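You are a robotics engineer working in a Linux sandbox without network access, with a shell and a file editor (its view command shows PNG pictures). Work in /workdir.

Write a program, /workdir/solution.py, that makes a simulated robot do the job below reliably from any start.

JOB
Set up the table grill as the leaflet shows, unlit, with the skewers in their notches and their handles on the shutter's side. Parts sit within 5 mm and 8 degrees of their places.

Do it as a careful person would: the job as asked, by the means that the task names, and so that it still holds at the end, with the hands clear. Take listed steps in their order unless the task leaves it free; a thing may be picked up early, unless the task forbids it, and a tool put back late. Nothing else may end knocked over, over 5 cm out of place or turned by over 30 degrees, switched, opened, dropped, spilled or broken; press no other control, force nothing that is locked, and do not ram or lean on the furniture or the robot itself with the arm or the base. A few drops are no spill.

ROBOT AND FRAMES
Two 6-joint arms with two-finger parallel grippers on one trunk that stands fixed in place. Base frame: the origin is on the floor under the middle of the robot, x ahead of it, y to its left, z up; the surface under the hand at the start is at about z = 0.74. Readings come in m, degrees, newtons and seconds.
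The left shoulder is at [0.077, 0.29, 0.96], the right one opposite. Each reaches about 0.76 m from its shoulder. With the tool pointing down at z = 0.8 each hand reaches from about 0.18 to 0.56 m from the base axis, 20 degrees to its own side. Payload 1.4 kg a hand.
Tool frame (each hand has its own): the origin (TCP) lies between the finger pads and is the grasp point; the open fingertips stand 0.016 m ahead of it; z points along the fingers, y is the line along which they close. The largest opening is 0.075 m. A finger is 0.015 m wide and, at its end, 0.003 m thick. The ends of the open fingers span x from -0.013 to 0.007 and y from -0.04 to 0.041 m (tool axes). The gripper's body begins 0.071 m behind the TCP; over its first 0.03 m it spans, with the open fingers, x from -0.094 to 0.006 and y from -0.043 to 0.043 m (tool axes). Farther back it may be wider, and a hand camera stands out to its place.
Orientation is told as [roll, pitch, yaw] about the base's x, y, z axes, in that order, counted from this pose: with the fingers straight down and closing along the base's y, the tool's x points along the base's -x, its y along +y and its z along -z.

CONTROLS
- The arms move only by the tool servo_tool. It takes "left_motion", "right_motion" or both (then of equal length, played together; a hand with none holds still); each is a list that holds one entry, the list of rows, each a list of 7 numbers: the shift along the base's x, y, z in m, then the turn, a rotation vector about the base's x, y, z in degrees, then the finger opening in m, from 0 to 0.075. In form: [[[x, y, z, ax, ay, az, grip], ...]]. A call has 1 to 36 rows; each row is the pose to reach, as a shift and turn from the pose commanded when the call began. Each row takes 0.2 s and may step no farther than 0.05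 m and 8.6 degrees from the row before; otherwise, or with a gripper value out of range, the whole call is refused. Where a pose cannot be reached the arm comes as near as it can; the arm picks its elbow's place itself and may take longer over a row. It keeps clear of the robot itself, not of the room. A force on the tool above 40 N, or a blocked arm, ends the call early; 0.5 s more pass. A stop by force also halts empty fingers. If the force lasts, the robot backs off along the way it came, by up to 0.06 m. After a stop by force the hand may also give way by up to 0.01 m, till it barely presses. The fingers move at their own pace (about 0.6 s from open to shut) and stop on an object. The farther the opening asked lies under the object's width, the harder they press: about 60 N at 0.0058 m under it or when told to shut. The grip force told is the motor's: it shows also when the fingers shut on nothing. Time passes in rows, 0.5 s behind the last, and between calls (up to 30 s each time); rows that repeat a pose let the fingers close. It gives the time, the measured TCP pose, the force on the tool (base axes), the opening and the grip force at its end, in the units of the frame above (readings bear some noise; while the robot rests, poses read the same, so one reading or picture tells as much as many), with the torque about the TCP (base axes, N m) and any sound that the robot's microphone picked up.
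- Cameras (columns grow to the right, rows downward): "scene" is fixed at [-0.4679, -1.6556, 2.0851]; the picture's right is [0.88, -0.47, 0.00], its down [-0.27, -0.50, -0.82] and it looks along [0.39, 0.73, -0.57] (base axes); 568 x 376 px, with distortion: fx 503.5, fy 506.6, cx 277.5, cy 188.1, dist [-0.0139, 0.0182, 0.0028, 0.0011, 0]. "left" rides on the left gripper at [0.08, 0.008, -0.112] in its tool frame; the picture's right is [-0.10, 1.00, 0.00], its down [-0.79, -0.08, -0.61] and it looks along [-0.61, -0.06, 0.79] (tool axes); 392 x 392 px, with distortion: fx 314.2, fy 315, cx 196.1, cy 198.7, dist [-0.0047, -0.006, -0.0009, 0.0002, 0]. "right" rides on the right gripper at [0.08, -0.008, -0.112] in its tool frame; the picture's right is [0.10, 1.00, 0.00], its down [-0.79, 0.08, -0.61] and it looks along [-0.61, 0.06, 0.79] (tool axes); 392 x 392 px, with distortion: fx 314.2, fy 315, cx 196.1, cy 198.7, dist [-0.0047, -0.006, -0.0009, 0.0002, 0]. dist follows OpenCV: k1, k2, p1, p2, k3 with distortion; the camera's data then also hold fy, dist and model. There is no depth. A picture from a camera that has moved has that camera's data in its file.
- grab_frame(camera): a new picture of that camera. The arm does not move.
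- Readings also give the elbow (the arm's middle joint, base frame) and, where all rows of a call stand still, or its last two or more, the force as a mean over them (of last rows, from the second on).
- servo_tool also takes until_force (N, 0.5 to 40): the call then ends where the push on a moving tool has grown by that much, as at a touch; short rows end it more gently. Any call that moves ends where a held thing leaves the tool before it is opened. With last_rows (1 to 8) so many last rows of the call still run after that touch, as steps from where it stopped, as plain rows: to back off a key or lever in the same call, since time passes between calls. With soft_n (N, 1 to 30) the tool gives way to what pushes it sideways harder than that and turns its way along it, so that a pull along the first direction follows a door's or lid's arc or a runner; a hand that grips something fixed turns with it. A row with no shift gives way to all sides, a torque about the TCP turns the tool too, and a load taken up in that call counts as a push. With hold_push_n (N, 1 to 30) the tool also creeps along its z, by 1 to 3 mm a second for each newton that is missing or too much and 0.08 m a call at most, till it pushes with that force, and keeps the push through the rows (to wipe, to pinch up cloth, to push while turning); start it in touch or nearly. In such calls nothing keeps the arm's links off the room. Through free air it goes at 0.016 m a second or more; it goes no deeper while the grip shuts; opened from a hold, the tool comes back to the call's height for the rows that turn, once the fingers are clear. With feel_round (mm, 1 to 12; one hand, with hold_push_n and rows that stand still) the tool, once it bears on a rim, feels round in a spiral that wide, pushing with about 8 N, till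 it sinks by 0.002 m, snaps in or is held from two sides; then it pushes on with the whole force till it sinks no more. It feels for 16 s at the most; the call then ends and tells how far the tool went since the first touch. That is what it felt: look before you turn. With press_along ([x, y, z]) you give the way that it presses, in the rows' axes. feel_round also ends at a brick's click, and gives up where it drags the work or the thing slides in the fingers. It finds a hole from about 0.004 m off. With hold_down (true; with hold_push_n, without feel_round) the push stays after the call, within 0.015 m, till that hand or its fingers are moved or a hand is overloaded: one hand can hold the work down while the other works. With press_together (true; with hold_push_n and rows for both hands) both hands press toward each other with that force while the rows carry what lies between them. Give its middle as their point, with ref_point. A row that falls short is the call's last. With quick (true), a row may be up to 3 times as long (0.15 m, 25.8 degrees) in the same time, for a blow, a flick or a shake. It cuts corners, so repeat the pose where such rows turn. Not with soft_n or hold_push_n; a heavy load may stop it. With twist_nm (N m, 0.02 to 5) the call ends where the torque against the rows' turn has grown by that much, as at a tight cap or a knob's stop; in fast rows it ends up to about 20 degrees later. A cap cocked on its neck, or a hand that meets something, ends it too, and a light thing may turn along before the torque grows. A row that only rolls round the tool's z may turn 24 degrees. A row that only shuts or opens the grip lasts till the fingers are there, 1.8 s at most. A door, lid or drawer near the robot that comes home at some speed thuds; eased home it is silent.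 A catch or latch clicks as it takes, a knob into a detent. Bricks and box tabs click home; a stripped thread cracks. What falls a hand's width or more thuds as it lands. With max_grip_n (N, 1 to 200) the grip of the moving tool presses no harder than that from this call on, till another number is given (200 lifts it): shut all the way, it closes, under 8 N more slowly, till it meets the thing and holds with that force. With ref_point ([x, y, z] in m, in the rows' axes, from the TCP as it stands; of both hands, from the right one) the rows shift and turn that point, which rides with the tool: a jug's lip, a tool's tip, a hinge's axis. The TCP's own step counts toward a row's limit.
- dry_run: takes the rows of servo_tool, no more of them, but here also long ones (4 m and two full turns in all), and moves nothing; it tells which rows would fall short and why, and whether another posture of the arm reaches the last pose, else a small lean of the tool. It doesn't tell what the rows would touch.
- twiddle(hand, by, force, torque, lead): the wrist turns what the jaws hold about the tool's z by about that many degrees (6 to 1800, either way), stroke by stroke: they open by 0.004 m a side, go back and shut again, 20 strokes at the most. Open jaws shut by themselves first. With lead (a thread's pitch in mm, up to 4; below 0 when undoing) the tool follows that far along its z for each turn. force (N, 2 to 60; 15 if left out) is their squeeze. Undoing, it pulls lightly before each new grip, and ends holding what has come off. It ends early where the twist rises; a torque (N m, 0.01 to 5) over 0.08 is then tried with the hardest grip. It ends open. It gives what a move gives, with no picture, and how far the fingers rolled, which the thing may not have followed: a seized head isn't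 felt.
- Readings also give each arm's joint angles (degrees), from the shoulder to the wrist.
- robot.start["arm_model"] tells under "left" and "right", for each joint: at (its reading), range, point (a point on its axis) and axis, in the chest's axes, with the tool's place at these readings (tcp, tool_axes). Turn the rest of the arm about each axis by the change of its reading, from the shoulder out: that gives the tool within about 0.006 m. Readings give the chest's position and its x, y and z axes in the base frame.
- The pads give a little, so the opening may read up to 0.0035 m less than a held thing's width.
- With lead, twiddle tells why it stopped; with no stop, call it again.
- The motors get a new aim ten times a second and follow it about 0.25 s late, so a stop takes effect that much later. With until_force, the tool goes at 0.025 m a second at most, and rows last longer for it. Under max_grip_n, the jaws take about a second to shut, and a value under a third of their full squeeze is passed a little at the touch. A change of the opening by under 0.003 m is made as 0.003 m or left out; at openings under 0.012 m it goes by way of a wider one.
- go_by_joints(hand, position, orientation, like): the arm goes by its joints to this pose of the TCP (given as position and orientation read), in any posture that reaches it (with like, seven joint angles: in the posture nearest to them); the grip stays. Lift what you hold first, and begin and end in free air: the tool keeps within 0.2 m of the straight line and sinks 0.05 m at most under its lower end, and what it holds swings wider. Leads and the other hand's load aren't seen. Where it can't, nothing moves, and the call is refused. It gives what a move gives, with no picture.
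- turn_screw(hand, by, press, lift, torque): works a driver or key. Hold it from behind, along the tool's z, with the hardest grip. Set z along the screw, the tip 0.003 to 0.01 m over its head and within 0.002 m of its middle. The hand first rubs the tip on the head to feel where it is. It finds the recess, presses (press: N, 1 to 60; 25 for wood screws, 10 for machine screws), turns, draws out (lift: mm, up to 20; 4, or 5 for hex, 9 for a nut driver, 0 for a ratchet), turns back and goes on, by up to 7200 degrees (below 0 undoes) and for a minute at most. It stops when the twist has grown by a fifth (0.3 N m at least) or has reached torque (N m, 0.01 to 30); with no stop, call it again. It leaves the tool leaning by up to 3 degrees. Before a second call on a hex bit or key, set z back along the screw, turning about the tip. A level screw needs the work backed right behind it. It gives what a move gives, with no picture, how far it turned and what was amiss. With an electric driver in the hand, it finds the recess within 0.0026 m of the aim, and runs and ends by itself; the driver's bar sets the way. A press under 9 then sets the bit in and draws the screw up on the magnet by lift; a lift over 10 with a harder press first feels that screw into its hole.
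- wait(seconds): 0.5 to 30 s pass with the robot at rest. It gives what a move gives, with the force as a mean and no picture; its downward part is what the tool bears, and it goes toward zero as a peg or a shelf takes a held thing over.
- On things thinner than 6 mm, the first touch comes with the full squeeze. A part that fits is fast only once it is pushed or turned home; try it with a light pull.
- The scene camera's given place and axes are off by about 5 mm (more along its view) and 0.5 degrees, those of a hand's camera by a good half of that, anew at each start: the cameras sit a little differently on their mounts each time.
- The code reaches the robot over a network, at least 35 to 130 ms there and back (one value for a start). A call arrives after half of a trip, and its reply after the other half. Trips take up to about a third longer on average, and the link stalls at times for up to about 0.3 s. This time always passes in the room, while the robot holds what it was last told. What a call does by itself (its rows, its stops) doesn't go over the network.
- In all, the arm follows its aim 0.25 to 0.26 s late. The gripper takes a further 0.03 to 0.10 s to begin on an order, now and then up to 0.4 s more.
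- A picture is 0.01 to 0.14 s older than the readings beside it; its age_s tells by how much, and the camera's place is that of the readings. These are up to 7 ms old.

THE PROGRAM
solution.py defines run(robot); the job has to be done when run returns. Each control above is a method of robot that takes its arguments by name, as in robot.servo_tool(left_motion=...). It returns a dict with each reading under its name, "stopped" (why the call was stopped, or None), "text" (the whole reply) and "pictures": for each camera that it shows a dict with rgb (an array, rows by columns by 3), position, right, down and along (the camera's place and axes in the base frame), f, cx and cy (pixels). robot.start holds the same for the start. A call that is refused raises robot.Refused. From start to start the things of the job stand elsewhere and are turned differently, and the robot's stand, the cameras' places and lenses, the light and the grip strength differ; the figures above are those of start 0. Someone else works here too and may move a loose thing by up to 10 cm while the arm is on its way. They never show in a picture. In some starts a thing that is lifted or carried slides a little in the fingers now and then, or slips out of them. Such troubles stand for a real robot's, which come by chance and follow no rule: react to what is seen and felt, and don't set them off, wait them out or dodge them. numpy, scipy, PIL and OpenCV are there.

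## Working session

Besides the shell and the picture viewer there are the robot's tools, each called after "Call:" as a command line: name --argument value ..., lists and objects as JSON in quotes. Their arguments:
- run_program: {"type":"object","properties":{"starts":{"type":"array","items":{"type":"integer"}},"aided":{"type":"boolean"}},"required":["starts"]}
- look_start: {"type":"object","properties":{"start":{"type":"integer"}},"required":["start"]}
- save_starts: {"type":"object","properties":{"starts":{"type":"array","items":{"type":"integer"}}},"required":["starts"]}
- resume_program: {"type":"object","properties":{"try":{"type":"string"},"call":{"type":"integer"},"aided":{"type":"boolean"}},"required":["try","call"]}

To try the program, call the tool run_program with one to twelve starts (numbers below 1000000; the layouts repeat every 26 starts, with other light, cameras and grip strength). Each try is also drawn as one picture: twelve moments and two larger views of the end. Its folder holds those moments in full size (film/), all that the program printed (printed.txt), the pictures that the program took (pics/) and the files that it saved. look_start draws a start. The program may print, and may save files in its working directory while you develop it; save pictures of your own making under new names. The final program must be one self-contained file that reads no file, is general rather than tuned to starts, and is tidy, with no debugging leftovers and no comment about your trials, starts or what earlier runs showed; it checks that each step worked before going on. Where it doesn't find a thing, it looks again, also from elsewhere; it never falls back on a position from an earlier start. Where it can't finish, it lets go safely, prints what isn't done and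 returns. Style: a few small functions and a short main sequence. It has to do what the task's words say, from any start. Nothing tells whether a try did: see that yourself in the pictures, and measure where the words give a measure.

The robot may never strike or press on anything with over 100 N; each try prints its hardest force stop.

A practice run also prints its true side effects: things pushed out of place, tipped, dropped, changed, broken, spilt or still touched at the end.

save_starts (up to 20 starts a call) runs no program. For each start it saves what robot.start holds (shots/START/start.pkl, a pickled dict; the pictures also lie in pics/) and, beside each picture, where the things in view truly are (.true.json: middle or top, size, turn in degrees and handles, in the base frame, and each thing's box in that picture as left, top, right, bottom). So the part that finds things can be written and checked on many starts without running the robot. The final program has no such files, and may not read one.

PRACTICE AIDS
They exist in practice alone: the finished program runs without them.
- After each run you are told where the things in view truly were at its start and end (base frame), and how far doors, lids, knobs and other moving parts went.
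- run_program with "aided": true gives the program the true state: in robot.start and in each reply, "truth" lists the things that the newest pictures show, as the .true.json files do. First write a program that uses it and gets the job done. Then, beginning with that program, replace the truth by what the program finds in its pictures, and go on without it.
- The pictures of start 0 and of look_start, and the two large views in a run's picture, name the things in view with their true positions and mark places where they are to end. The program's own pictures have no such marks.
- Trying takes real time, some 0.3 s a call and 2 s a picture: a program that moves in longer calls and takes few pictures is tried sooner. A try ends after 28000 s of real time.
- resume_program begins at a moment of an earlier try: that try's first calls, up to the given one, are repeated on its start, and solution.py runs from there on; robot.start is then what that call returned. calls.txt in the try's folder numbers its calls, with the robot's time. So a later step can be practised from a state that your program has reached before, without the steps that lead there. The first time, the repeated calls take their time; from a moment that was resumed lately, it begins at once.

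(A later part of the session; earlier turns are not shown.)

```bash
cd /workdir; cat src/a_geo.py src/b_see.py
```

```text
"""Sets up the table grill as its leaflet shows.

The hand cameras find every part by fitting its shape to their pictures. The same fits calibrate the arms, so that
grips and placings, which are planned clear of everything around, land within about a millimetre.
Lengths are in metres and angles in radians, except in the tables of measures (millimetres and degrees).
"""
import itertools
from collections import Counter
from functools import cached_property, lru_cache

import cv2
import numpy as np
from numpy.linalg import inv, norm
from scipy.linalg import block_diag
from scipy.ndimage import maximum_filter
from scipy.sparse.csgraph import dijkstra
from scipy.spatial.transform import Rotation
from scipy.special import expit

MM, DEG = 1e-3, np.pi / 180
TABLE = 0.74
OPEN = 0.075
X, Y, Z = 0, 1, 2
RNG = np.random.default_rng(0)


class Trouble(Exception):
    """A step did not work out."""


# ---------------------------------------------------------------- poses (4 x 4, any number of them at once)

def shift(x=0.0, y=0.0, z=0.0):
    place = np.stack(np.broadcast_arrays(x, y, z), -1)
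    pose = np.tile(np.eye(4), place.shape[:-1] + (1, 1))
    pose[..., :3, 3] = place
    return pose


def turn(axis, angle):
    pose = np.tile(np.eye(4), np.shape(angle) + (1, 1))
    i, j = (axis + 1) % 3, (axis + 2) % 3
    pose[..., i, i] = pose[..., j, j] = np.cos(angle)
    pose[..., j, i], pose[..., i, j] = np.sin(angle), -np.sin(angle)
    return pose


def twist(move):
    """The pose made of a shift and a rotation vector."""
    pose = shift(move[..., 0], move[..., 1], move[..., 2])
    pose[..., :3, :3] = Rotation.from_rotvec(move[..., 3:].reshape(-1, 3)).as_matrix().reshape(pose[..., :3, :3].shape)
    return pose


def untwist(pose):
    turns = Rotation.from_matrix(pose[..., :3, :3].reshape(-1, 3, 3)).as_rotvec()
    return np.concatenate([pose[..., :3, 3], turns.reshape(pose[..., :3, 3].shape)], -1)


def apply(pose, points):
    return points @ np.swapaxes(pose[..., :3, :3], -1, -2) + pose[..., None, :3, 3]


def unit(vectors):
    return vectors / (norm(vectors, axis=-1, keepdims=True) + 1e-12)


def six(millimetres, degrees):
    """Three lengths and three angles; one number stands for all three."""
    return np.r_[np.broadcast_to(millimetres, 3) * MM, np.broadcast_to(degrees, 3) * DEG]


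def combinations(*choices):
    """One flat array for each list of choices, together holding every combination."""
    return [grid.ravel() for grid in np.meshgrid(*choices, indexing='ij')]


def between(start, end, step=0.01, angle=3 * DEG):
    """The poses of a straight move, without its start."""
    move = untwist(inv(start) @ end)
    count = int(max(norm(move[:3]) / step, norm(move[3:]) / angle)) + 1
    return start @ twist(np.arange(1, count + 1)[:, None] / count * move)


# ---------------------------------------------------------------- shapes

def box_distance(points, boxes):
    """Signed distance of points (..., 3) from each of the boxes (n, 3, 2)."""
    x, y, z = (np.maximum(boxes[:, i, 0] - points[..., i, None], points[..., i, None] - boxes[:, i, 1]) for i in range(3))
    return np.sqrt(x.clip(0) ** 2 + y.clip(0) ** 2 + z.clip(0) ** 2) + np.minimum(np.maximum(np.maximum(x, y), z), 0)


def box_edges(boxes, step):
    """Points on the outer and inner edges of a union of boxes, the edges' directions, and the ways out of the solid."""
    edges = [np.zeros((3, 0, 3))]
    for box, axis, a, b in itertools.product(boxes, range(3), (0, 1), (0, 1)):
        way, u, v = np.roll(np.eye(3), -axis, 0)
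        count = int(np.ptp(box[axis]) / step + 0.5)
        along = box[axis, 0] + np.ptp(box[axis]) * (np.arange(count) + 0.5) / max(count, 1)
        line = along[:, None] * way + u * box[:, a] + v * box[:, b]
        sides = np.array([u + v, u - v, v - u, -u - v])
        filled = (box_distance(line[:, None] + 0.2 * MM * sides, boxes) < 0).any(-1)
        edges.append(np.stack([line, 0 * line + way, filled @ -sides])[:, filled.sum(1) % 2 == 1])
    return np.concatenate(edges, 1)


def mirrored(boxes, axis):
    """The boxes (x from, x to, y from, y to, z from, z to) and their mirror images."""
    images = np.array(boxes, float).reshape(-1, 3, 2)
    images[:, axis] = -images[:, axis, ::-1]
    return list(boxes) + images.reshape(-1, 6).tolist()


def lump(middle, half, profile, squareness, axis=X):
    """The corners of a rounded body: rings round an axis, scaled as the profile says."""
    angle = np.arange(16) * np.pi / 8
    ring = np.stack([np.cos(angle), np.sin(angle)], 1)
    ring /= norm(ring, squareness, axis=1, keepdims=True)
    points = [(side * along, *(scale * point)) for along, scale in profile for side in (-1, 1) for point in ring]
    return np.roll(points, axis, 1) * half + middle


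class Shape:
    """A union of boxes and rounded lumps, given in millimetres."""

    def __init__(self, boxes=(), lumps=(), step=3):
        self.boxes = np.reshape(boxes, (-1, 3, 2)) * MM
        self.lumps = [np.array(points) * MM for points in lumps]
        self.step = step * MM
        around = np.reshape([np.stack([p.min(0), p.max(0)], 1) for p in self.lumps], (-1, 3, 2))
        self.solids = np.concatenate([self.boxes, around])
        self.cores = np.concatenate([self.boxes, around + np.ptp(around, axis=2)[..., None] * [0.12, -0.12]])
        self.bounds = np.stack([self.solids[..., 0].min(0), self.solids[..., 1].max(0)], 1)
        self.middle, self.size = self.bounds.mean(1), np.ptp(self.bounds, axis=1)
        self.foot = np.array(list(itertools.product(*self.bounds[:2], [0])))

    @cached_property
    def edges(self):
        return box_edges(self.boxes, self.step)

    @cached_property
    def skin(self):
        """Points that stand for the shape in checks for clearance."""
        return np.vstack([box_edges(self.boxes, 5 * MM)[0][::2], *(points[::2] for points in self.lumps)])

    def outline(self, eye):
        """Points on the edges and the lumps' contours as seen from eye, their directions, and how far they may swell."""
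        parts = [self.edges * np.reshape((1, 1, 0.35 * MM), (3, 1, 1))]
        for corners in self.lumps:
            middle = corners.mean(0)
            rays = (corners - eye) @ np.linalg.svd([middle - eye])[2].T
            flat = (rays[:, 1:] / np.abs(rays[:, :1]) * norm(middle - eye)).astype(np.float32)
            ring = cv2.convexHull(flat, returnPoints=False)[:, 0]
            ring = np.r_[ring, ring[0]]
            length = np.r_[0, np.cumsum(norm(np.diff(flat[ring], axis=0), axis=1))]
            along = np.arange(self.step / 2, length[-1], self.step)
            points = np.stack([np.interp(along, length, c) for c in corners[ring].T], 1)
            ways = unit(np.diff(corners[ring], axis=0)[np.searchsorted(length, along) - 1])
            outs = unit(np.cross(ways, points - eye))
            parts.append([points, ways, outs * np.sign(np.sum(outs * (points - middle))) * 0.8 * MM])
        return np.concatenate(parts, 1)


def hidden(points, eye, boxes):
    """Whether a box lies between the eye and each point."""
    way = (eye - points)[..., None, :] + 1e-9
    a, b = (boxes[..., 0] + 1e-4 - points[..., None, :]) / way, (boxes[..., 1] - 1e-4 - points[..., None, :]) / way
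    enter, leave = np.minimum(a, b).max(-1), np.maximum(a, b).min(-1)
    return ((leave > np.maximum(enter, 0.01)) & (enter < 1)).any(-1)


def skewer_shape(piece):
    return Shape([(-70, 66, -2, 2, 8.5, 12.5), (-100, -70, -4.5, 4.5, 8.5, 12.5)],
                 [piece + (x, 0, 10.5) for x in (-23.5, 0, 23.5)], 2.5)


# Each shape stands on z = 0 with its length along x. The grill's shutter side is -y; a skewer's handle is at -x.
SHAPES = {
    'grill': Shape(
        [(-130, 130, -50, 50, 6, 20.5), (-31.9, 31.9, -76.9, -66, 12, 16.6)]
        + mirrored([(-130, 130, 50, 66, 6, 100), (-114, 114, 40, 50, 20.5, 46)], Y)
        + mirrored([(114, 130, -50, 50, 20.5, 86.6), (114, 130, -37.8, 37.8, 86.6, 100), (102, 114, -40, 40, 20.5, 46),
                    (114, 130, 48.2, 50, 86.6, 100), (114, 130, -50, -48.2, 86.6, 100), (84, 96, -66.8, -66, 8, 84),
                    (29.3, 31.9, -76.9, -66, 16.6, 45), (21.1, 29.3, -76.9, -74.4, 16.6, 45)], X), step=4),
    'shutter': Shape([(-28, 28, -3, 3, 0, 45)], step=2),
    'holder': Shape([(-36, 36, -16, 16, 0, 4)] + mirrored([(-36, 36, 4.2, 16, 4, 16)], Y)
                    + mirrored([(29.5, 36, -4.2, 4.2, 4, 16)], X)),
    'pan': Shape([(-100, 100, -38, 38, 0, 2.5), (-18, 18, -2.7, 2.7, 2.5, 24)]
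                 + mirrored([(-100, 100, 36, 38, 2.5, 10)], Y) + mirrored([(98, 100, -36, 36, 2.5, 10)], X)),
    'grate': Shape([(-55, 55, -9.2, 9.2, 0, 5.3), (-15.5, 15.5, -3.6, 3.6, 5.3, 24)]
                   + mirrored([(-55, 55, 40, 48.5, 0, 5.3)], Y)
                   + mirrored([(45.2, 55, -40, 40, 0, 5.3)]
                              + [(x - 4.15, x + 4.15, -40, 40, 0, 5.3) for x in (7.05, 21.15, 35.25)], X)),
    'charcoal': Shape(lumps=[lump((0, 0, 11.5), (42.5, 12.5, 11.5), [(1, .5), (.92, .72), (.7, .94), (.3, 1)], 3)]),
    'rail': Shape([(-130, 130, -4.5, 4.5, 0, 17.5)]
                  + mirrored([(x + 2.6, end - 2.6, -4.5, 4.5, 17.5, 20.5) for x, end in ((0, 44), (44, 88), (88, 132.6))]
                             + [(x + 6, end - 6, -4.5, 4.5, 20.5, 24) for x, end in ((0, 44), (44, 88), (88, 133))], X)),
    'chicken': skewer_shape(lump(0, (12.5, 13.5, 11), [(1, .55), (.75, .88), (.3, 1)], 2.8)),
    'leek': skewer_shape(lump(0, (10.5, 13.5, 10.5), [(1, .93), (.94, 1)], 2, Y)),
    'platter': Shape([(-95, 95, -130, 130, 0, 4)] + mirrored([(-87, 87, 126, 130, 4, 8)], Y)
                     + mirrored([(91, 95, -122, 122, 4, 8)], X), step=6),
    'leaflet': Shape([(-215, 215, 0, 60, -30, 335)], step=6),
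    # Where the hands never go, seen from the grill: its work place ends there.
    'beyond': Shape([(-1400, -480, -900, 900, -100, 900), (410, 900, -280, 400, 0, 35), (450, 900, 150, 400, 0, 350)]),
    # Where things may be that have not been found yet, seen from the grill and from the robot.
    'unsurveyed': Shape([(-900, 900, -300, 400, 0, 60), (-330, 270, 170, 400, 0, 120), (-330, 270, 230, 400, 0, 300)]),
    'unknown': Shape([(150, 900, -900, 900, 700, 850), (520, 900, -900, 900, 700, 1050)]),
    'hand': Shape([(-95, 115, -60, 60, -280, 20)]),
    'trunk': Shape([(-100, 168, -430, 430, 790, 866)]),
    'shoulders': Shape([(-110, -30, -40, 40, 866, 1700)] + mirrored([(10, 115, 250, 350, 866, 1000)], Y)),
}


def clearance(points, radii, obstacles):
    """How far each set of balls (m, n, 3) stays from the table and the obstacles (shape, pose); exact up to 3 cm."""
    radii = np.broadcast_to(radii, points.shape[:-1])
    gap = np.minimum((points[..., Z] - TABLE - radii).min(1), 0.03)
    middles = points.mean(1)
    sizes = (norm(points[:1] - middles[:1, None], axis=2) + radii[:1]).max(initial=0)
    for shape, pose in obstacles:
        back = inv(pose)
        sets = np.flatnonzero(box_distance(apply(back, middles), shape.bounds[None])[:, 0] - sizes < gap.clip(0))
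        local = apply(back, points[sets])
        out = np.abs(local - shape.middle) - shape.size / 2
        out = np.maximum(np.maximum(out[..., X], out[..., Y]), out[..., Z]) - radii[sets]
        rows, balls = np.nonzero(out < gap[sets, None].clip(0))
        np.minimum.at(gap, sets[rows], box_distance(local[rows, balls], shape.solids).min(-1) - radii[rows, balls])
    return gap


# ---------------------------------------------------------------- the arm and its gripper

DOWN = turn(Y, np.pi)  # the tool pointing straight down, its camera on the robot's side
LINKS = [((0, 0, 0), Z), ((0.02, 0, 0), Y), ((0, 0, 0.264), Y), ((-0.06, 0, 0.245), Y), ((0, 0, 0.0739), X),
         ((0, 0, 0), Z)]
FLANGE = shift(0.0441, 0, 0.1663)
LIMITS = np.array([(-135, -70, 37, -86, -75, -116), (135, 116, 165, 86, 75, 116)]) * DEG
TIP = 16 * MM
# Cross-sections of a finger: z, x from, x to, and y from, y to as counted from the pad.
FINGER = np.array([(16, -5, 6, 0, 2.5), (-11, -29, 6, 0.5, 7.5), (-32, -49, 6, 1, 16), (-45, -70, 6, 1.3, 21),
                   (-53, -94, 6, 1.5, 24), (-70, -94, 6, 1.5, 24)]) * MM


def chain(joints):
    """The frames of the six joints and of the tool, seen from the arm's foot."""
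    frames = [np.eye(4)]
    for i, (offset, axis) in enumerate(LINKS):
        frames.append(frames[-1] @ shift(*offset) @ turn(axis, joints[..., i]))
    return frames[1:] + [frames[-1] @ FLANGE]


def solve_joints(tool, least_bend=0.0):
    """The joint angles for tool poses seen from the arm's foot; the elbow keeps the least bend if the arm is too short."""
    upper, fore, bend, link = 0.264, np.hypot(0.06, 0.245), np.arctan2(0.06, 0.245), 0.0739
    wrist = (tool @ inv(FLANGE))[..., :3, 3]
    heading = np.arctan2(wrist[..., Y], wrist[..., X])
    hand = turn(Z, -heading) @ tool
    pitch = np.arctan2(hand[..., X, Z], hand[..., Z, Z]) % (2 * np.pi)
    out = np.hypot(wrist[..., X], wrist[..., Y]) - 0.02 - link * np.sin(pitch)
    up = wrist[..., Z] - link * np.cos(pitch)
    cosine = np.clip((out ** 2 + up ** 2 - upper ** 2 - fore ** 2) / (2 * upper * fore), -1, np.cos(least_bend))
    elbow = np.arccos(cosine)
    shoulder = np.arctan2(out, up) - np.arctan2(fore * np.sin(elbow), upper + fore * cosine)
    return np.stack([heading, shoulder, elbow + bend, pitch - shoulder - elbow - bend,
                     -np.arcsin(hand[..., Y, Z].clip(-1, 1)), np.arctan2(hand[..., Y, X], hand[..., Y, Y])], -1)


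def finger_pieces(width):
    """The corners of the convex pieces of both fingers, those at the tips first."""
    return [np.array([(x, side * (width / 2 + y), z) for z, *spans in FINGER[i:i + 2]
                      for x in spans[:2] for y in spans[2:]]) for i in range(len(FINGER) - 1) for side in (-1, 1)]


@lru_cache(maxsize=None)
def hand_balls():
    """Points that cover the shut gripper and its camera in the tool's frame, how they move as it opens, and radii."""
    balls = []
    for z, side in itertools.product(np.r_[16:-30:-4, -34:-72:-9] * MM, (-1, 1)):
        x0, x1, y0, y1 = (np.interp(-z, -FINGER[:, 0], column) for column in FINGER[:, 1:].T)
        balls += [(x, side * y1, z, side / 2, 0) for x in np.linspace(x0, x1, int((x1 - x0) / 0.018) + 2)]
        balls += [(x, side * y0, z, side / 2, 0) for x in (x0, x1)]
    balls += [(x, y, -0.079, 0, 0.009) for x in np.linspace(-0.086, -0.002, 7) for y in (-0.036, 0, 0.036)]
    balls += [(-0.044, 0, -0.11, 0, 0.035), (-0.044, 0, -0.166, 0, 0.05), (0.087, 0, -0.122, 0, 0.028)]
    balls = np.array(balls + [(x, 0, -0.118, 0, 0.008) for x in (0, 0.02, 0.04, 0.06)])
    return balls[:, :3], balls[:, 3:4] * (0, 1, 0), balls[:, 4]


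# ---------------------------------------------------------------- pictures

def camera_pose(picture):
    pose = shift(*picture['position'])
    pose[:3, :3] = Rotation.from_matrix(np.array([picture[key] for key in ('right', 'down', 'along')]).T).as_matrix()
    return pose


def project(lens, points):
    """The pixels of points given in the camera's frame."""
    depth = np.maximum(points[..., Z], 1e-3)
    x, y = (points[..., X] / depth).clip(-1.5, 1.5), (points[..., Y] / depth).clip(-1.5, 1.5)
    k1, k2, p1, p2 = lens['dist'][:4]
    r = x * x + y * y
    scale = 1 + k1 * r + k2 * r * r
    return np.stack([lens['cx'] + lens['f'] * (x * scale + 2 * p1 * x * y + p2 * (r + 2 * x * x)),
                     lens['cy'] + lens['fy'] * (y * scale + p1 * (r + 2 * y * y) + 2 * p2 * x * y)], -1)


def lookup(image, pixels):
    """The image's values at the pixels, nought outside."""
    column, row = np.moveaxis(np.rint(pixels).astype(int), -1, 0)
    height, width = image.shape[-2:]
    inside = (column >= 0) & (column < width) & (row >= 0) & (row < height)
    return image[..., row.clip(0, height - 1), column.clip(0, width - 1)] * inside


def unobstructed(lens, mount, width):
    """Which pixels the hand's own gripper leaves free."""
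    free = np.zeros(lens['rgb'].shape[:2], np.uint8)
    free[1:-1, 1:-1] = 1
    body = np.array(list(itertools.product((-0.094, 0.007), (-0.07, 0.07), (-0.064, -0.09))))
    for piece in finger_pieces(width) + [body]:
        cv2.fillConvexPoly(free, cv2.convexHull(np.rint(project(lens, apply(inv(mount), piece))).astype(np.int32)), 0)
    return cv2.erode(free, np.ones((7, 7), np.uint8)) > 0


DARK, PALE, RED, AMBER, GREEN = range(5)


class View:
    """A picture of a hand camera, and the means to fit shapes to it."""

    def __init__(self, picture, free):
        self.picture, self.free = picture, free
        self.tones = cv2.GaussianBlur(np.sqrt(picture['rgb'].astype(np.float32)), (0, 0), 0.7)

    @cached_property
    def edge_maps(self):
        """For two blurs and twelve directions, how much edge there is near each pixel."""
        dx, dy = (cv2.Sobel(self.tones, cv2.CV_32F, *order) / 8 for order in ((1, 0), (0, 1)))
        strongest = (dx * dx + dy * dy).argmax(-1)[..., None]
        dx, dy = (np.take_along_axis(d, strongest, -1)[..., 0] for d in (dx, dy))
        strength, angle = np.minimum(np.hypot(dx, dy), 0.4) * self.free, np.arctan2(dy, dx)
        sharp = [strength * np.square(np.square(np.square(np.cos(angle - k * np.pi / 12)))) for k in range(12)]
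        return [[cv2.GaussianBlur(edges, (0, 0), blur) for edges in sharp] for blur in (2.5, 1.3)]

    @cached_property
    def colours(self):
        """How well each pixel suits each of the COLOURS, judged against the wood of the table."""
        logs = np.log(cv2.GaussianBlur(self.picture['rgb'].astype(np.float32), (0, 0), 0.8) + 4)
        light, warm, green = np.moveaxis(logs @ np.float32([[1 / 3, 1, -0.45], [1 / 3, 0, 1], [1 / 3, -1, -0.55]]), -1, 0)
        wood = self.free * np.exp(-((warm - 0.42) / 0.12) ** 2 - ((green - 0.02) / 0.05) ** 2) + 1e-6
        for _ in range(3):
            warm, green = warm - np.average(warm, weights=wood), green - np.average(green, weights=wood)
            wood = self.free * np.exp(-(warm / 0.09) ** 2 - (green / 0.025) ** 2) + 1e-6
        warm = warm - (cv2.medianBlur(np.uint8(warm.clip(0, 0.3) * 255), 101) / 255) * (warm / 0.1).clip(0, 1)  # shade is warmer
        light = light - np.average(light, weights=wood)
        light = light - cv2.blur(light * wood, (91, 91)) / (cv2.blur(wood, (91, 91)) + 0.01)
        grey, ruddy = expit((-0.17 - warm) / 0.03) * expit((0.04 - green) / 0.02), expit((warm - 0.2) / 0.05)
        yellow = expit((green - 0.09 * warm + 0.01) / 0.02)
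        leek = expit((green - 0.09) / 0.02) * expit((0.2 - warm) / 0.04)
        return np.float32([grey * expit(-light / 0.06), grey * expit(light / 0.06), ruddy * (1 - yellow), ruddy * yellow, leek])

    def nearest_edges(self, pixels, normals, reach):
        """How far along each normal the likeliest edge lies, and whether there is one."""
        steps = np.arange(-reach - 1, reach + 1.1, 0.5)
        across = pixels[:, None] + steps[:, None] * normals[:, None]
        profile = np.mean([cv2.remap(self.tones, (across + k * normals[:, None, ::-1] * (1, -1)).astype(np.float32),
                                     None, cv2.INTER_LINEAR, borderMode=cv2.BORDER_REPLICATE) for k in range(-2, 3)], 0)
        slope = norm(profile[:, 2:] - profile[:, :-2], axis=-1)
        before, here, after, steps = slope[:, :-2], slope[:, 1:-1], slope[:, 2:], steps[2:-2]
        peaks = (here >= before) & (here > after) & (here > 0.2)
        score = peaks * np.minimum(here, 1.5) * np.exp(-(steps / reach) ** 2)
        best = np.arange(len(pixels)), score.argmax(1)
        fine = 0.25 * (before - after)[best] / np.minimum((before - 2 * here + after)[best], -1e-6)
        return steps[best[1]] + fine.clip(-0.25, 0.25), peaks[best]


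class Sight:
    """The outline of a shape in a view. The shape's pose is given in the camera's frame, as are those of the blockers."""

    def __init__(self, view, shape, pose, blockers):
        self.view, self.shape, self.pose, self.blockers = view, shape, pose, blockers
        points, ways, swells = shape.outline(inv(pose)[:3, 3])
        seen = lookup(view.free, project(view.picture, apply(pose, points)))
        for other, place in [(shape, pose), *blockers]:
            local, eye = apply(inv(place) @ pose, points), inv(place)[:3, 3]
            if other is shape or hidden(local[seen], eye, other.bounds[None]).any():
                seen[seen] = ~hidden(local[seen], eye, other.cores)
        self.points, self.swells, rough = points[seen], swells[seen], np.flatnonzero(seen) >= shape.edges.shape[1]
        along = np.diff(project(view.picture, apply(pose, self.points + np.multiply.outer((0, MM), ways[seen]))), axis=0)[0]
        normals, self.weights = unit(along)[:, ::-1] * (-1, 1), np.minimum(norm(along, axis=1), 1) + 1e-9
        # A lump's contour may be some pixels off; points that run in a rare direction have more votes.
        self.normals = normals * (1 + rough * 0.6 * MM * view.picture['f'] / norm(apply(pose, self.points), axis=1))[:, None]
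        rarity = np.sum(normals @ inv(normals.T * self.weights @ normals + 3 * np.eye(2)) * normals, 1)
        self.votes = np.sqrt(self.weights) * (1 + self.weights.sum() * rarity)

    def moved(self, move):
        return Sight(self.view, self.shape, self.pose @ twist(move), self.blockers)

    def scores(self, level, moves):
        """How well the outline lies on blurred edges after each of the twists."""
        marks = np.cumsum(self.votes)
        some = np.searchsorted(marks, np.linspace(0, marks[-1], 120, endpoint=False))
        bins = np.rint(np.arctan2(*self.normals[some].T[::-1]) * 12 / np.pi).astype(int) % 12
        pixels = project(self.view.picture, apply(self.pose @ twist(moves), self.points[some]))
        return sum(lookup(edges, pixels[:, bins == k]).sum(1) for k, edges in enumerate(self.view.edge_maps[level]))

    def misfits(self, poses, swells, reach):
        """For each point: how a step from the first pose and swell to each later one moves it across the outline, how far
        off the nearest edge lies, how far that can be trusted, and its votes."""
        pixels = project(self.view.picture, apply(poses, self.points + swells[:, None, None] * self.swells))
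        offsets, found = self.view.nearest_edges(pixels[0], self.normals, reach)
        steps = np.sum((pixels[1:] - pixels[0]) * self.normals, -1) / np.sum(self.normals ** 2, -1)
        return np.c_[steps.T, offsets, found * self.weights * min(2, 300 / len(found)), self.votes]


def fit(sights, spread):
    """The twist that lays a shape on the pictures, its covariance, and the share of the outline that fits."""
    return max((fine_fit(sights, spread, start) for start in [np.zeros(6), *rough_fits(sights, spread)]),
               key=lambda fit: fit[2] - 0.004 * fit[0] @ inv(spread) @ fit[0])


def fit_with_leeway(sights, spread, leeways):
    """A fit, and by which of the leeways it takes the shape to have moved: by none, unless that fits clearly better."""
    best, merit = None, -1
    for rank, leeway in enumerate((np.zeros(6), *leeways)):
        if merit < 1 - 0.08 * rank:
            move, left, share = fit(sights, spread + np.diag(leeway ** 2))
            if share - 0.08 * rank > merit:
                best, merit = (move, left, share, leeway), share - 0.08 * rank
    return best


def rough_fits(sights, spread):
    """A few unlike twists, out of many drawn from the spread (a covariance), that lay the outline on edges."""
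    sights, best = [sight for sight in sights if len(sight.points) >= 12], np.zeros((1, 6))
    for level, scale, count in ((0, 1.3, 1500), (0, 0.35, 600), (1, 0.2, 600), (1, 0.1, 600)) * bool(sights):
        tries = np.resize(best, (count, 6)) + scale * RNG.normal(size=(count, 6)) @ np.linalg.cholesky(spread).T
        scores = sum(sight.scores(level, tries) for sight in sights) * (1 - 0.004 * np.sum(tries @ inv(spread) * tries, 1))
        tries, best = tries[np.argsort(-scores)], []
        pixels = np.hstack([project(s.view.picture, apply(s.pose @ twist(tries), s.shape.foot)) for s in sights])
        while len(tries) and len(best) < 20:
            best.append(tries[0])
            unlike = norm(pixels - pixels[0], axis=2).mean(1) > 4
            tries, pixels = tries[unlike], pixels[unlike]
    return best[:5]


def fine_fit(sights, spread, start):
    move, firmness = np.r_[start, 0], inv(block_diag(spread, 1))
    poses, sights = [sight.pose for sight in sights], [sight.moved(start) for sight in sights]
    for reach in (4, 3, 2, 2, 1.5):
        nudged = move + 1e-5 * np.eye(8, 7, -1)
        rows = [sight.misfits(pose @ twist(nudged[:, :6]), nudged[:, 6], reach)
                for pose, sight in zip(poses, sights) if len(sight.points) >= 12]
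        if not rows:
            return np.zeros(6), spread, 0.0
        rows = np.vstack(rows)
        slopes, (offsets, weights, votes), step = rows[:, :7] / 1e-5, rows[:, 7:].T, np.zeros(7)
        for _ in range(5):
            misfit = offsets - slopes @ step
            trust = weights / (1 + (misfit / (0.35 * reach)) ** 2)
            left = inv(slopes.T * trust @ slopes + firmness)
            step = left @ (slopes.T @ (trust * offsets) - firmness @ move)
        move = move + step
    return move[:6], left[:6, :6], np.average((weights > 0) & (np.abs(misfit) < 1), weights=votes)
```

```bash
cd /workdir; cat src/c_arm.py src/d_plan.py src/e_find.py
```

```text
# ---------------------------------------------------------------- what is known, and how well

class Belief:
    """One Kalman filter over all small unknowns: the errors of the arms and cameras and of the things' places."""

    def __init__(self):
        self.values, self.spread = np.zeros(0), np.zeros((0, 0))

    def add(self, doubt):
        slots = slice(len(self.values), len(self.values) + len(doubt))
        self.values, self.spread = np.r_[self.values, 0 * doubt], block_diag(self.spread, np.diag(doubt ** 2))
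        return slots

    def fade(self, slots, doubt, keep=0.0):
        """Forgets some unknowns, wholly or in part."""
        self.values[slots] *= keep
        self.spread[slots] *= keep
        self.spread[:, slots] *= keep
        self.spread[slots, slots] += (1 - keep ** 2) * np.diag(doubt ** 2)

    def widen(self, slots, doubt):
        """Allows that some unknowns have changed."""
        self.spread[slots, slots] += np.diag(doubt ** 2)

    def expect(self, predict, noise):
        """A predicted pose, how its twist depends on the unknowns, and its covariance."""
        pose = predict(self.values)
        slopes = untwist(inv(pose) @ predict(self.values + 1e-6 * np.eye(len(self.values)))).T / 1e-6
        return pose, slopes, slopes @ self.spread @ slopes.T + np.diag(noise ** 2)

    def learn(self, predict, noise, seen, left):
        """Takes in that a picture moved the predicted pose to seen and cut its covariance down to left."""
        before = self.values
        _, slopes, spread = self.expect(predict, noise)
        gain = self.spread @ slopes.T @ inv(spread)
        for _ in range(3):
            surprise = untwist(inv(predict(self.values)) @ seen) + slopes @ (self.values - before)
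            self.values = before + gain @ surprise
        self.spread = self.spread - gain @ (spread - left) @ gain.T
        self.spread = (self.spread + self.spread.T) / 2


BELIEF = Belief()


class Frame:
    """A pose known roughly: a base pose, on a carrier if there is one, times a small unknown twist."""

    def __init__(self, base, doubt, carrier=None):
        self.slots, self.base, self.carrier = BELIEF.add(doubt), base, carrier

    def put(self, base, doubt, carrier=None):
        self.base, self.carrier = base, carrier
        BELIEF.fade(self.slots, doubt)

    def loosen(self, doubt):
        """Keeps the pose but allows that it has changed."""
        self.put(self.base @ twist(BELIEF.values[self.slots]), doubt, self.carrier)

    def pose_for(self, values):
        own = self.base @ twist(values[..., self.slots])
        return own if self.carrier is None else self.carrier.pose_for(values) @ own

    @property
    def pose(self):
        return self.pose_for(BELIEF.values)


class Thing(Frame):
    def __init__(self, kind, base, doubt, carrier=None):
        super().__init__(base, doubt, carrier)
        self.kind, self.shape = kind, SHAPES[kind]

    @property
    def middle(self):
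        return apply(self.pose, self.shape.middle[None])[0]


# ---------------------------------------------------------------- driving an arm

DRIFT = six(0.8, 0.2)  # the part of the tool's error that changes from place to place
LEAST_BEND = 20 * DEG  # a straighter elbow makes the force reading run wild


class Arm:
    """One arm with its camera. Joint angles are those read; poses are the true ones as far as known."""

    def __init__(self, robot, side):
        self.robot, self.side, self.sign = robot, side, 1 if side == 'left' else -1
        self.foot = Frame(shift(0.06, 0.3 * self.sign, 0.96), six(5, 0.7))
        self.offsets, self.sag = BELIEF.add(np.array([1, 1.5, 1.5, 3, 3, 3]) * DEG), BELIEF.add(np.ones(3) * DEG)
        self.drift = BELIEF.add(DRIFT)
        self.joints, self.aim, self.grip, self.held = np.zeros(6), None, OPEN, None
        self.note(robot.start)
        self.lens = robot.start['pictures'][side]
        self.camera = Frame(inv(self.reading) @ camera_pose(self.lens), six(3, 0.4), self)

    def note(self, reply):
        self.reading = shift(*reply[self.side + '_position']) @ DOWN
        tilt = Rotation.from_euler('xyz', reply[self.side + '_orientation'], degrees=True)
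        self.reading[:3, :3] = tilt.as_matrix() @ self.reading[:3, :3]
        joints = solve_joints(inv(self.foot.base) @ self.reading)
        BELIEF.fade(self.drift, DRIFT, 0.97 * np.exp(-norm(joints - self.joints) / 1.5))
        self.joints, self.width = joints, reply[self.side + '_gripper_width']
        self.force = np.array(reply[self.side + '_force'])

    def joint_errors(self, values, joints):
        lever = np.sin(np.cumsum(joints[..., 1:4], -1)) * (0.5, 0.5, 0.3)
        lever = np.cumsum(lever[..., ::-1], -1)[..., ::-1] - (0.7, 0.4, 0)
        return values[..., self.offsets] + (values[..., self.sag] * lever) @ np.eye(6)[1:4]

    def pose_for(self, values, joints=None):
        joints = self.joints if joints is None else joints
        tool = chain(joints + self.joint_errors(values, joints))[-1]
        return self.foot.pose_for(values) @ tool @ twist(values[..., self.drift])

    @property
    def pose(self):
        return self.pose_for(BELIEF.values)

    def joints_for(self, tools):
        tools = inv(self.foot.pose) @ tools @ inv(twist(BELIEF.values[self.drift]))
        true = solve_joints(tools, LEAST_BEND + BELIEF.values[self.offsets][2])
        return true - self.joint_errors(BELIEF.values, true - self.joint_errors(BELIEF.values, true))

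    def slack(self, tools):
        """How far the joints stay within their limits at these poses; below zero the arm cannot get there."""
        joints = self.joints_for(tools)
        return np.minimum(joints - LIMITS[0], LIMITS[1] - joints).min(-1)

    def play(self, path, pace=1.0, touch=False):
        """Follows a path of joint angles; pace 1 is the fastest.

        Counting from the reading makes up for the arm's lag. After a touch it counts from the aim, lest force builds up.
        """
        path, self.aim = np.vstack([self.joints if self.aim is None else self.aim, path]), None
        path = np.vstack([path[:1], *(np.linspace(a, b, int(norm(b - a) / 0.02) + 2)[1:] for a, b in zip(path, path[1:]))])
        poses = self.foot.base @ chain(path)[-1]
        steps = untwist(inv(poses[:-1]) @ poses[1:])
        effort = np.c_[norm(steps[:, :3], axis=1) / 0.04, norm(steps[:, 3:], axis=1) / (7 * DEG), abs(np.diff(path, axis=0)) / (9 * DEG)]
        effort = np.r_[0, np.cumsum(effort.max(1))] / pace
        marks = np.linspace(0, effort[-1], int(effort[-1]) + 2)
        marks = np.r_[marks, marks[-1], marks[-1]]  # the last rows let the arm come to rest
        rows = self.foot.base @ chain(np.stack([np.interp(marks, effort, angles) for angles in path.T], 1))[-1]
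        for first in range(0, len(rows) - 1, 36):
            self.send(rows[first], rows[first + 1:first + 37])
        self.aim = path[-1] if touch else None

    def send(self, start, poses, **options):
        turns = Rotation.from_matrix(poses[:, :3, :3] @ start[:3, :3].T).as_rotvec(degrees=True)
        rows = np.c_[poses[:, :3, 3] - start[:3, 3], turns, np.full(len(poses), self.grip)]
        reply = self.robot.servo_tool(**{self.side + '_motion': [rows.tolist()]}, **options)
        self.note(reply)
        if reply['stopped']:
            raise Trouble(reply['stopped'])

    def move(self, *tools, pace=0.4, touch=False):
        """Straight moves from pose to pose; it tells by how far the tool fell short of the last."""
        self.play(self.joints_for(np.vstack([between(*leg) for leg in zip((self.pose, *tools), tools)])), pace, touch)
        return norm((self.pose - tools[-1])[:3, 3])

    def set_grip(self, width, **options):
        self.grip = float(np.clip(width, 0, OPEN))
        self.send(np.eye(4), np.eye(4)[None], **options)

    def look(self):
        picture = self.robot.grab_frame(camera=self.side)['pictures'][self.side]
        self.joints = solve_joints(inv(self.foot.base) @ camera_pose(picture) @ inv(self.camera.base))
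        return Shot(self, picture, unobstructed(picture, inv(self.pose) @ self.camera.pose, self.width))

    def find_fingertips(self, picture):
        """Tells where the camera truly sits from where it sees the fingers."""
        tips = Thing('hand', np.eye(4), six(0.1, 0.05), self)
        tips.shape = Shape(lumps=[piece / MM for piece in finger_pieces(self.width)[:2]], step=1)
        Shot(self, picture, np.ones(picture['rgb'].shape[:2], bool)).locate(tips)


class Shot(View):
    """A view together with the arm's posture when it was taken."""

    def __init__(self, arm, picture, free):
        super().__init__(picture, free)
        self.arm, self.joints = arm, arm.joints

    def eye_for(self, values):
        camera = self.arm.camera
        return self.arm.pose_for(values, self.joints) @ camera.base @ twist(values[..., camera.slots])

    @property
    def eye(self):
        return self.eye_for(BELIEF.values)

    def sight(self, thing, others=(), pose=None):
        """What the others leave in view of a thing's outline, at its own pose or at another."""
        back = inv(self.eye)
        blockers = [(other.shape, back @ other.pose) for other in others if other is not thing]
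        return Sight(self, thing.shape, back @ (thing.pose if pose is None else pose), blockers)

    def locate(self, thing, others=(), least=0.5, leeways=(), start=None):
        """The share of a thing's outline that can be laid on edges; if that is enough, the belief learns from it."""
        def predict(values):
            return inv(self.eye_for(values)) @ thing.pose_for(values)
        noise, sights = six(0.3, 0.1), [self.sight(thing, others)]
        pose, _, spread = BELIEF.expect(predict, noise)
        if start is None:
            move, left, share, leeway = fit_with_leeway(sights, spread, leeways)
        else:
            (move, left, share), leeway = fine_fit(sights, spread, untwist(inv(thing.pose) @ start)), np.zeros(6)
        if share >= least:
            BELIEF.widen(thing.slots, leeway)
            BELIEF.learn(predict, noise, pose @ twist(move), left)
        return share


# ---------------------------------------------------------------- finding a way

def hand_room(tools, widths, obstacles):
    """The clearance of the gripper at these poses and openings."""
    points, spreading, radii = hand_balls()
    return clearance(apply(tools, points + spreading * np.reshape(widths, (-1, 1, 1))), radii, obstacles)


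def arm_room(arm, joints, obstacles):
    """The clearance of the gripper and of what it holds at these joint angles."""
    tools = arm.pose_for(BELIEF.values, joints)
    room = hand_room(tools, max(arm.width, arm.grip), obstacles)
    if arm.held:
        load = tools @ inv(arm.pose) @ arm.held.pose
        room = np.minimum(room, clearance(apply(load, arm.held.shape.skin), 0.0, obstacles))
    return room


def route(arm, goal, obstacles):
    """Joint angles that lead to the goal, well clear of everything but near both ends."""
    ends = np.array([arm.joints, goal])
    tools, end_room = arm.pose_for(BELIEF.values, ends), arm_room(arm, ends, obstacles)
    exits = arm.joints_for(np.vstack([shift(z=up) @ tools @ shift(z=-back) for up in (0, 0.03, 0.07, 0.12)
                                      for back in (0, 0.03, 0.07)][1:]))
    for caution in (1, 0.7, 0.5, 0.3):
        def free(joints):
            away = norm(arm.pose_for(BELIEF.values, joints)[:, None, :3, 3] - tools[:, :3, 3], axis=-1)
            need = np.minimum((end_room - 0.3 * end_room.clip(0) - MM + 0.25 * caution * away).min(1), 0.025 * caution)
            return arm_room(arm, joints, obstacles) >= need
        nodes = ends[0] + RNG.uniform(-0.4, 1.4, (500, 1)).clip(0, 1) * (ends[1] - ends[0])
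        nodes += RNG.uniform(0.03, 0.5, (500, 1)) * (RNG.normal(size=(500, 6)) * (0.6, 0.8, 1, 1, 1, 1) - np.eye(6)[1])
        nodes = np.vstack([exits, nodes]).clip(*LIMITS)
        way = shortest_way(np.vstack([ends, nodes[free(nodes)]]), free)
        if way is not None:
            return way
    raise Trouble('no free way for the %s arm' % arm.side)


def shortest_way(nodes, free):
    """The shortest chain of free straight moves from the first node to the second, if there is one."""
    costs = norm((nodes[:, None] - nodes) * (1, 1, 0.8, 0.5, 0.5, 0.3), axis=-1) + 0.1
    checked = set()
    for _ in range(300):
        before, way = dijkstra(costs, indices=1, return_predecessors=True)[1], [0]
        while before[way[-1]] >= 0:
            way.append(before[way[-1]])
        if way[-1] != 1:
            return None
        for a, b in set(zip(way, way[1:])) - checked:
            if not free(np.linspace(nodes[a], nodes[b], int(costs[a, b] / 0.025) + 2)[1:-1]).all():
                costs[a, b] = costs[b, a] = 0
                break
            checked.add((a, b))
        else:
            return nodes[way[1:]]


def viewpoints(targets, near, far):
    """Many chance poses of the tool from which its camera looks at one of the targets, past the fingers."""
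    targets = targets[RNG.integers(len(targets), size=4000)]
    yaw, tilt, lean = RNG.uniform((-110, -20, -25), (110, 40, 25), (len(targets), 3)).T * DEG
    spot = (0.08, 0, -0.112) + RNG.uniform(near, far, (len(targets), 1)) * (-np.sin(21 * DEG), 0, np.cos(21 * DEG))
    return shift(*targets.T) @ turn(Z, yaw) @ turn(Y, -tilt) @ turn(X, lean) @ DOWN @ shift(*-spot.T)


def in_sight(arm, tools, points, screens):
    """How large each point's surroundings would show from each pose of the tool; nought if behind a screen."""
    mount = inv(arm.pose) @ arm.camera.pose
    eyes, free = tools @ mount, unobstructed(arm.lens, mount, max(arm.width, arm.grip))
    local = apply(inv(eyes), points)
    seen = lookup(free, project(arm.lens, local)) & (local[..., Z] > 0)
    load = [(arm.held.shape.cores, tools @ inv(arm.pose) @ arm.held.pose)] if arm.held else []
    for boxes, pose in screens + load:
        back, (rows, columns) = np.broadcast_to(inv(pose), tools.shape), np.nonzero(seen)
        seen[rows, columns] = ~hidden(apply(back, points)[rows, columns], (back @ eyes)[rows, :3, 3], boxes)
    return seen * 0.3 * (eyes[:, None, Z, 3] - points[:, Z]) / np.sum(local ** 2, -1)


def precision(arm, tools, thing, screens):
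    """How well a shot from each pose of the tool would pin down a thing's pose, from nought to one."""
    points, ways, _ = thing.shape.outline((inv(thing.pose) @ shift(*thing.middle + (0, 0, 1)))[:3, 3])
    some = RNG.permutation(len(points))[:150]
    points, ways = apply(thing.pose, points[some]), ways[some] @ thing.pose[:3, :3].T
    sizes = in_sight(arm, tools, points, screens + [(thing.shape.cores, thing.pose)]).clip(0, 1.4)
    rays = points - (tools @ inv(arm.pose) @ arm.camera.pose)[:, None, :3, 3]
    normals = np.cross(rays, ways) * (sizes / norm(rays, axis=-1))[..., None]
    slopes = np.concatenate([normals, np.cross(points - thing.middle, normals) / 0.05], -1)
    spread = inv(0.4 * np.swapaxes(slopes, 1, 2) @ slopes + 0.04 * np.eye(6))
    return (1 + np.trace(spread, axis1=1, axis2=2)) ** -0.5 * sizes.any(1)


# ---------------------------------------------------------------- finding things

CELL = 3 * MM
WORK_PLACE = (-0.48, 0.42, -0.28, 0.32)  # x from, x to, y from, y to, seen from the grill
SKEWERS = ('chicken', 'leek')
# What each kind looks like from above: its height, and patches (colour, weight, x from, x to, y from, y to).


def patch(colour, length, width):
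    """A rectangle of one colour with none of that colour round it."""
    x, y = length / 2, width / 2
    sides = (-x, x, y + 4, y + 12), (-x, x, -y - 12, -y - 4), (x + 4, x + 12, -y, y), (-x - 12, -x - 4, -y, y)
    return [(colour, 1, -x, x, -y, y)] + [(colour, weight, *side) for weight, side in zip((-.3, -.3, -.2, -.2), sides)]


HANDLE = [(AMBER, 0.2, -98, -72, -4, 4), (AMBER, -0.1, -98, -72, 9, 17), (AMBER, -0.1, -98, -72, -17, -9)]
PATTERNS = {
    'leaflet': (4, [(PALE, 1, -210, 210, 3, 15), (PALE, -0.8, -210, 210, -15, -3), (PALE, -0.2, 216, 250, 3, 15),
                    (PALE, -0.2, -250, -216, 3, 15)]),
    'platter': (5, patch(PALE, 188, 258)),
    'pan': (6, patch(PALE, 196, 72) + [(DARK, 0.15, -15, 15, -8, 8)]),
    'grate': (4, patch(DARK, 108, 95)),
    'rail': (23, patch(PALE, 258, 8)),
    'charcoal': (12, patch(DARK, 82, 24)),
    'chicken': (13, patch(RED, 72, 26) + HANDLE),
    'leek': (13, patch(GREEN, 70, 28) + HANDLE),
    'holder': (14, patch(AMBER, 70, 32) + [(RED, 0.8, -35, 35, -16, 16)]),
}


def from_above(shots, frame, extent, height, screens, images):
    """The shots' images blended on a level plane in the frame, and where any of them shows it."""
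    x, y = np.meshgrid(np.arange(*extent[:2], CELL), np.arange(*extent[2:], CELL), indexing='ij')
    points = apply(frame, np.stack([x, y, np.full(x.shape, height)], -1))
    total, weights = 0, 0
    for shot in shots:
        eye = shot.eye
        local = apply(inv(eye), points)
        pixels, distance = project(shot.picture, local), norm(local, axis=-1)
        seen = lookup(shot.free, pixels) & (local[..., Z] > 0)
        for boxes, pose in screens:
            seen[seen] = ~hidden(apply(inv(pose), points[seen]), (inv(pose) @ eye)[:3, 3], boxes)
        weight = seen * ((eye[Z, 3] - points[..., Z]) / distance) ** 8 / distance ** 2
        total, weights = total + weight * lookup(images(shot), pixels), weights + weight
    return np.float32(total / (weights + 1e-9)), weights > 0


def matches(maps, patches, frame, extent, angles, count):
    """The best places of a pattern in the maps, each as a score and a pose."""
    reach = int(np.hypot(*np.abs([p[2:] for p in patches]).reshape(-1, 2, 2).max((0, 2))) * MM / CELL) + 1
    u, v = np.mgrid[-reach:reach + 1, -reach:reach + 1] * CELL / MM
    scores = np.zeros((len(angles),) + maps.shape[1:], np.float32)
    for score, angle in zip(scores, angles):
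        x, y, kernels = u * np.cos(angle) + v * np.sin(angle), v * np.cos(angle) - u * np.sin(angle), {}
        for colour, weight, x0, x1, y0, y1 in patches:
            inside = (np.minimum(np.minimum(x - x0, x1 - x), np.minimum(y - y0, y1 - y)) * MM / CELL + 0.5).clip(0, 1)
            kernels[colour] = kernels.get(colour, 0) + weight * inside / inside.sum()
        for colour, kernel in kernels.items():
            score += cv2.filter2D(maps[colour], -1, np.float32(kernel), borderType=cv2.BORDER_CONSTANT)
    best, which = scores.max(0), scores.argmax(0)
    peaks = np.argwhere(best == maximum_filter(best, 7))
    return [(best[i, j], frame @ shift(extent[0] + i * CELL, extent[2] + j * CELL) @ turn(Z, angles[which[i, j]]))
            for i, j in peaks[np.argsort(-best[tuple(peaks.T)])[:count]]]


def grill_guesses(shot):
    """Places where bright strips look like the grill's rim."""
    frame, extent = shift(z=TABLE), (0.1, 0.8, -0.45, 0.75)
    light, seen = from_above([shot], frame, extent, 0.1, [], lambda shot: np.log(shot.tones.sum(-1) + 3))
    fine, coarse = (cv2.GaussianBlur(light, (0, 0), s) / (cv2.GaussianBlur(np.float32(seen), (0, 0), s) + 1e-6) for s in (1.3, 5))
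    ridges = ((fine - coarse) / 0.06).clip(-1, 1) * seen
    rim = [(0, 0.35, -130, 130, 50, 66), (0, 0.35, -130, 130, -66, -50), (0, 0.15, 114, 130, -38, 38),
           (0, 0.15, -130, -114, -38, 38)]
    return matches(ridges[None], rim, frame, extent, np.arange(-180, 0, 4) * DEG, 4)


def detect(shots, grill, wanted, screens):
    """The likeliest poses of the wanted things (a list of kinds) on the table, each with its kind and score."""
    found = []
    for kind in filter(wanted.count, PATTERNS):
        height, patches = PATTERNS[kind]
        maps, seen = from_above(shots, grill.pose, WORK_PLACE, height * MM, screens, lambda shot: shot.colours)
        angles = np.zeros(1) if kind == 'leaflet' else np.arange(0, 360 if kind in SKEWERS else 180, 3) * DEG
        for score, pose in matches(maps, patches, grill.pose, WORK_PLACE, angles, 30):
            points = apply(pose, SHAPES[kind].skin * (0.8, 0.5, 1))
            taken = [(k, p) for k, p, _ in found if k != 'platter' or kind not in SKEWERS]
            if score > 0.3 and [k for k, *_ in found].count(kind) < wanted.count(kind) and not any(
                    covers(*other, points) > 0.15 for other in taken):
                found.append((kind, pose, score))
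    return found


def covers(kind, pose, points):
    """The share of the points that lie over a thing; a leaflet's picture reaches far behind it."""
    bounds = SHAPES[kind].bounds[:2] + (((-0.05, 0.05), (0, 0.4)) if kind == 'leaflet' else 0)
    local = apply(inv(pose), points)[:, :2]
    return np.mean(((local > bounds[:, 0]) & (local < bounds[:, 1])).all(1))
```

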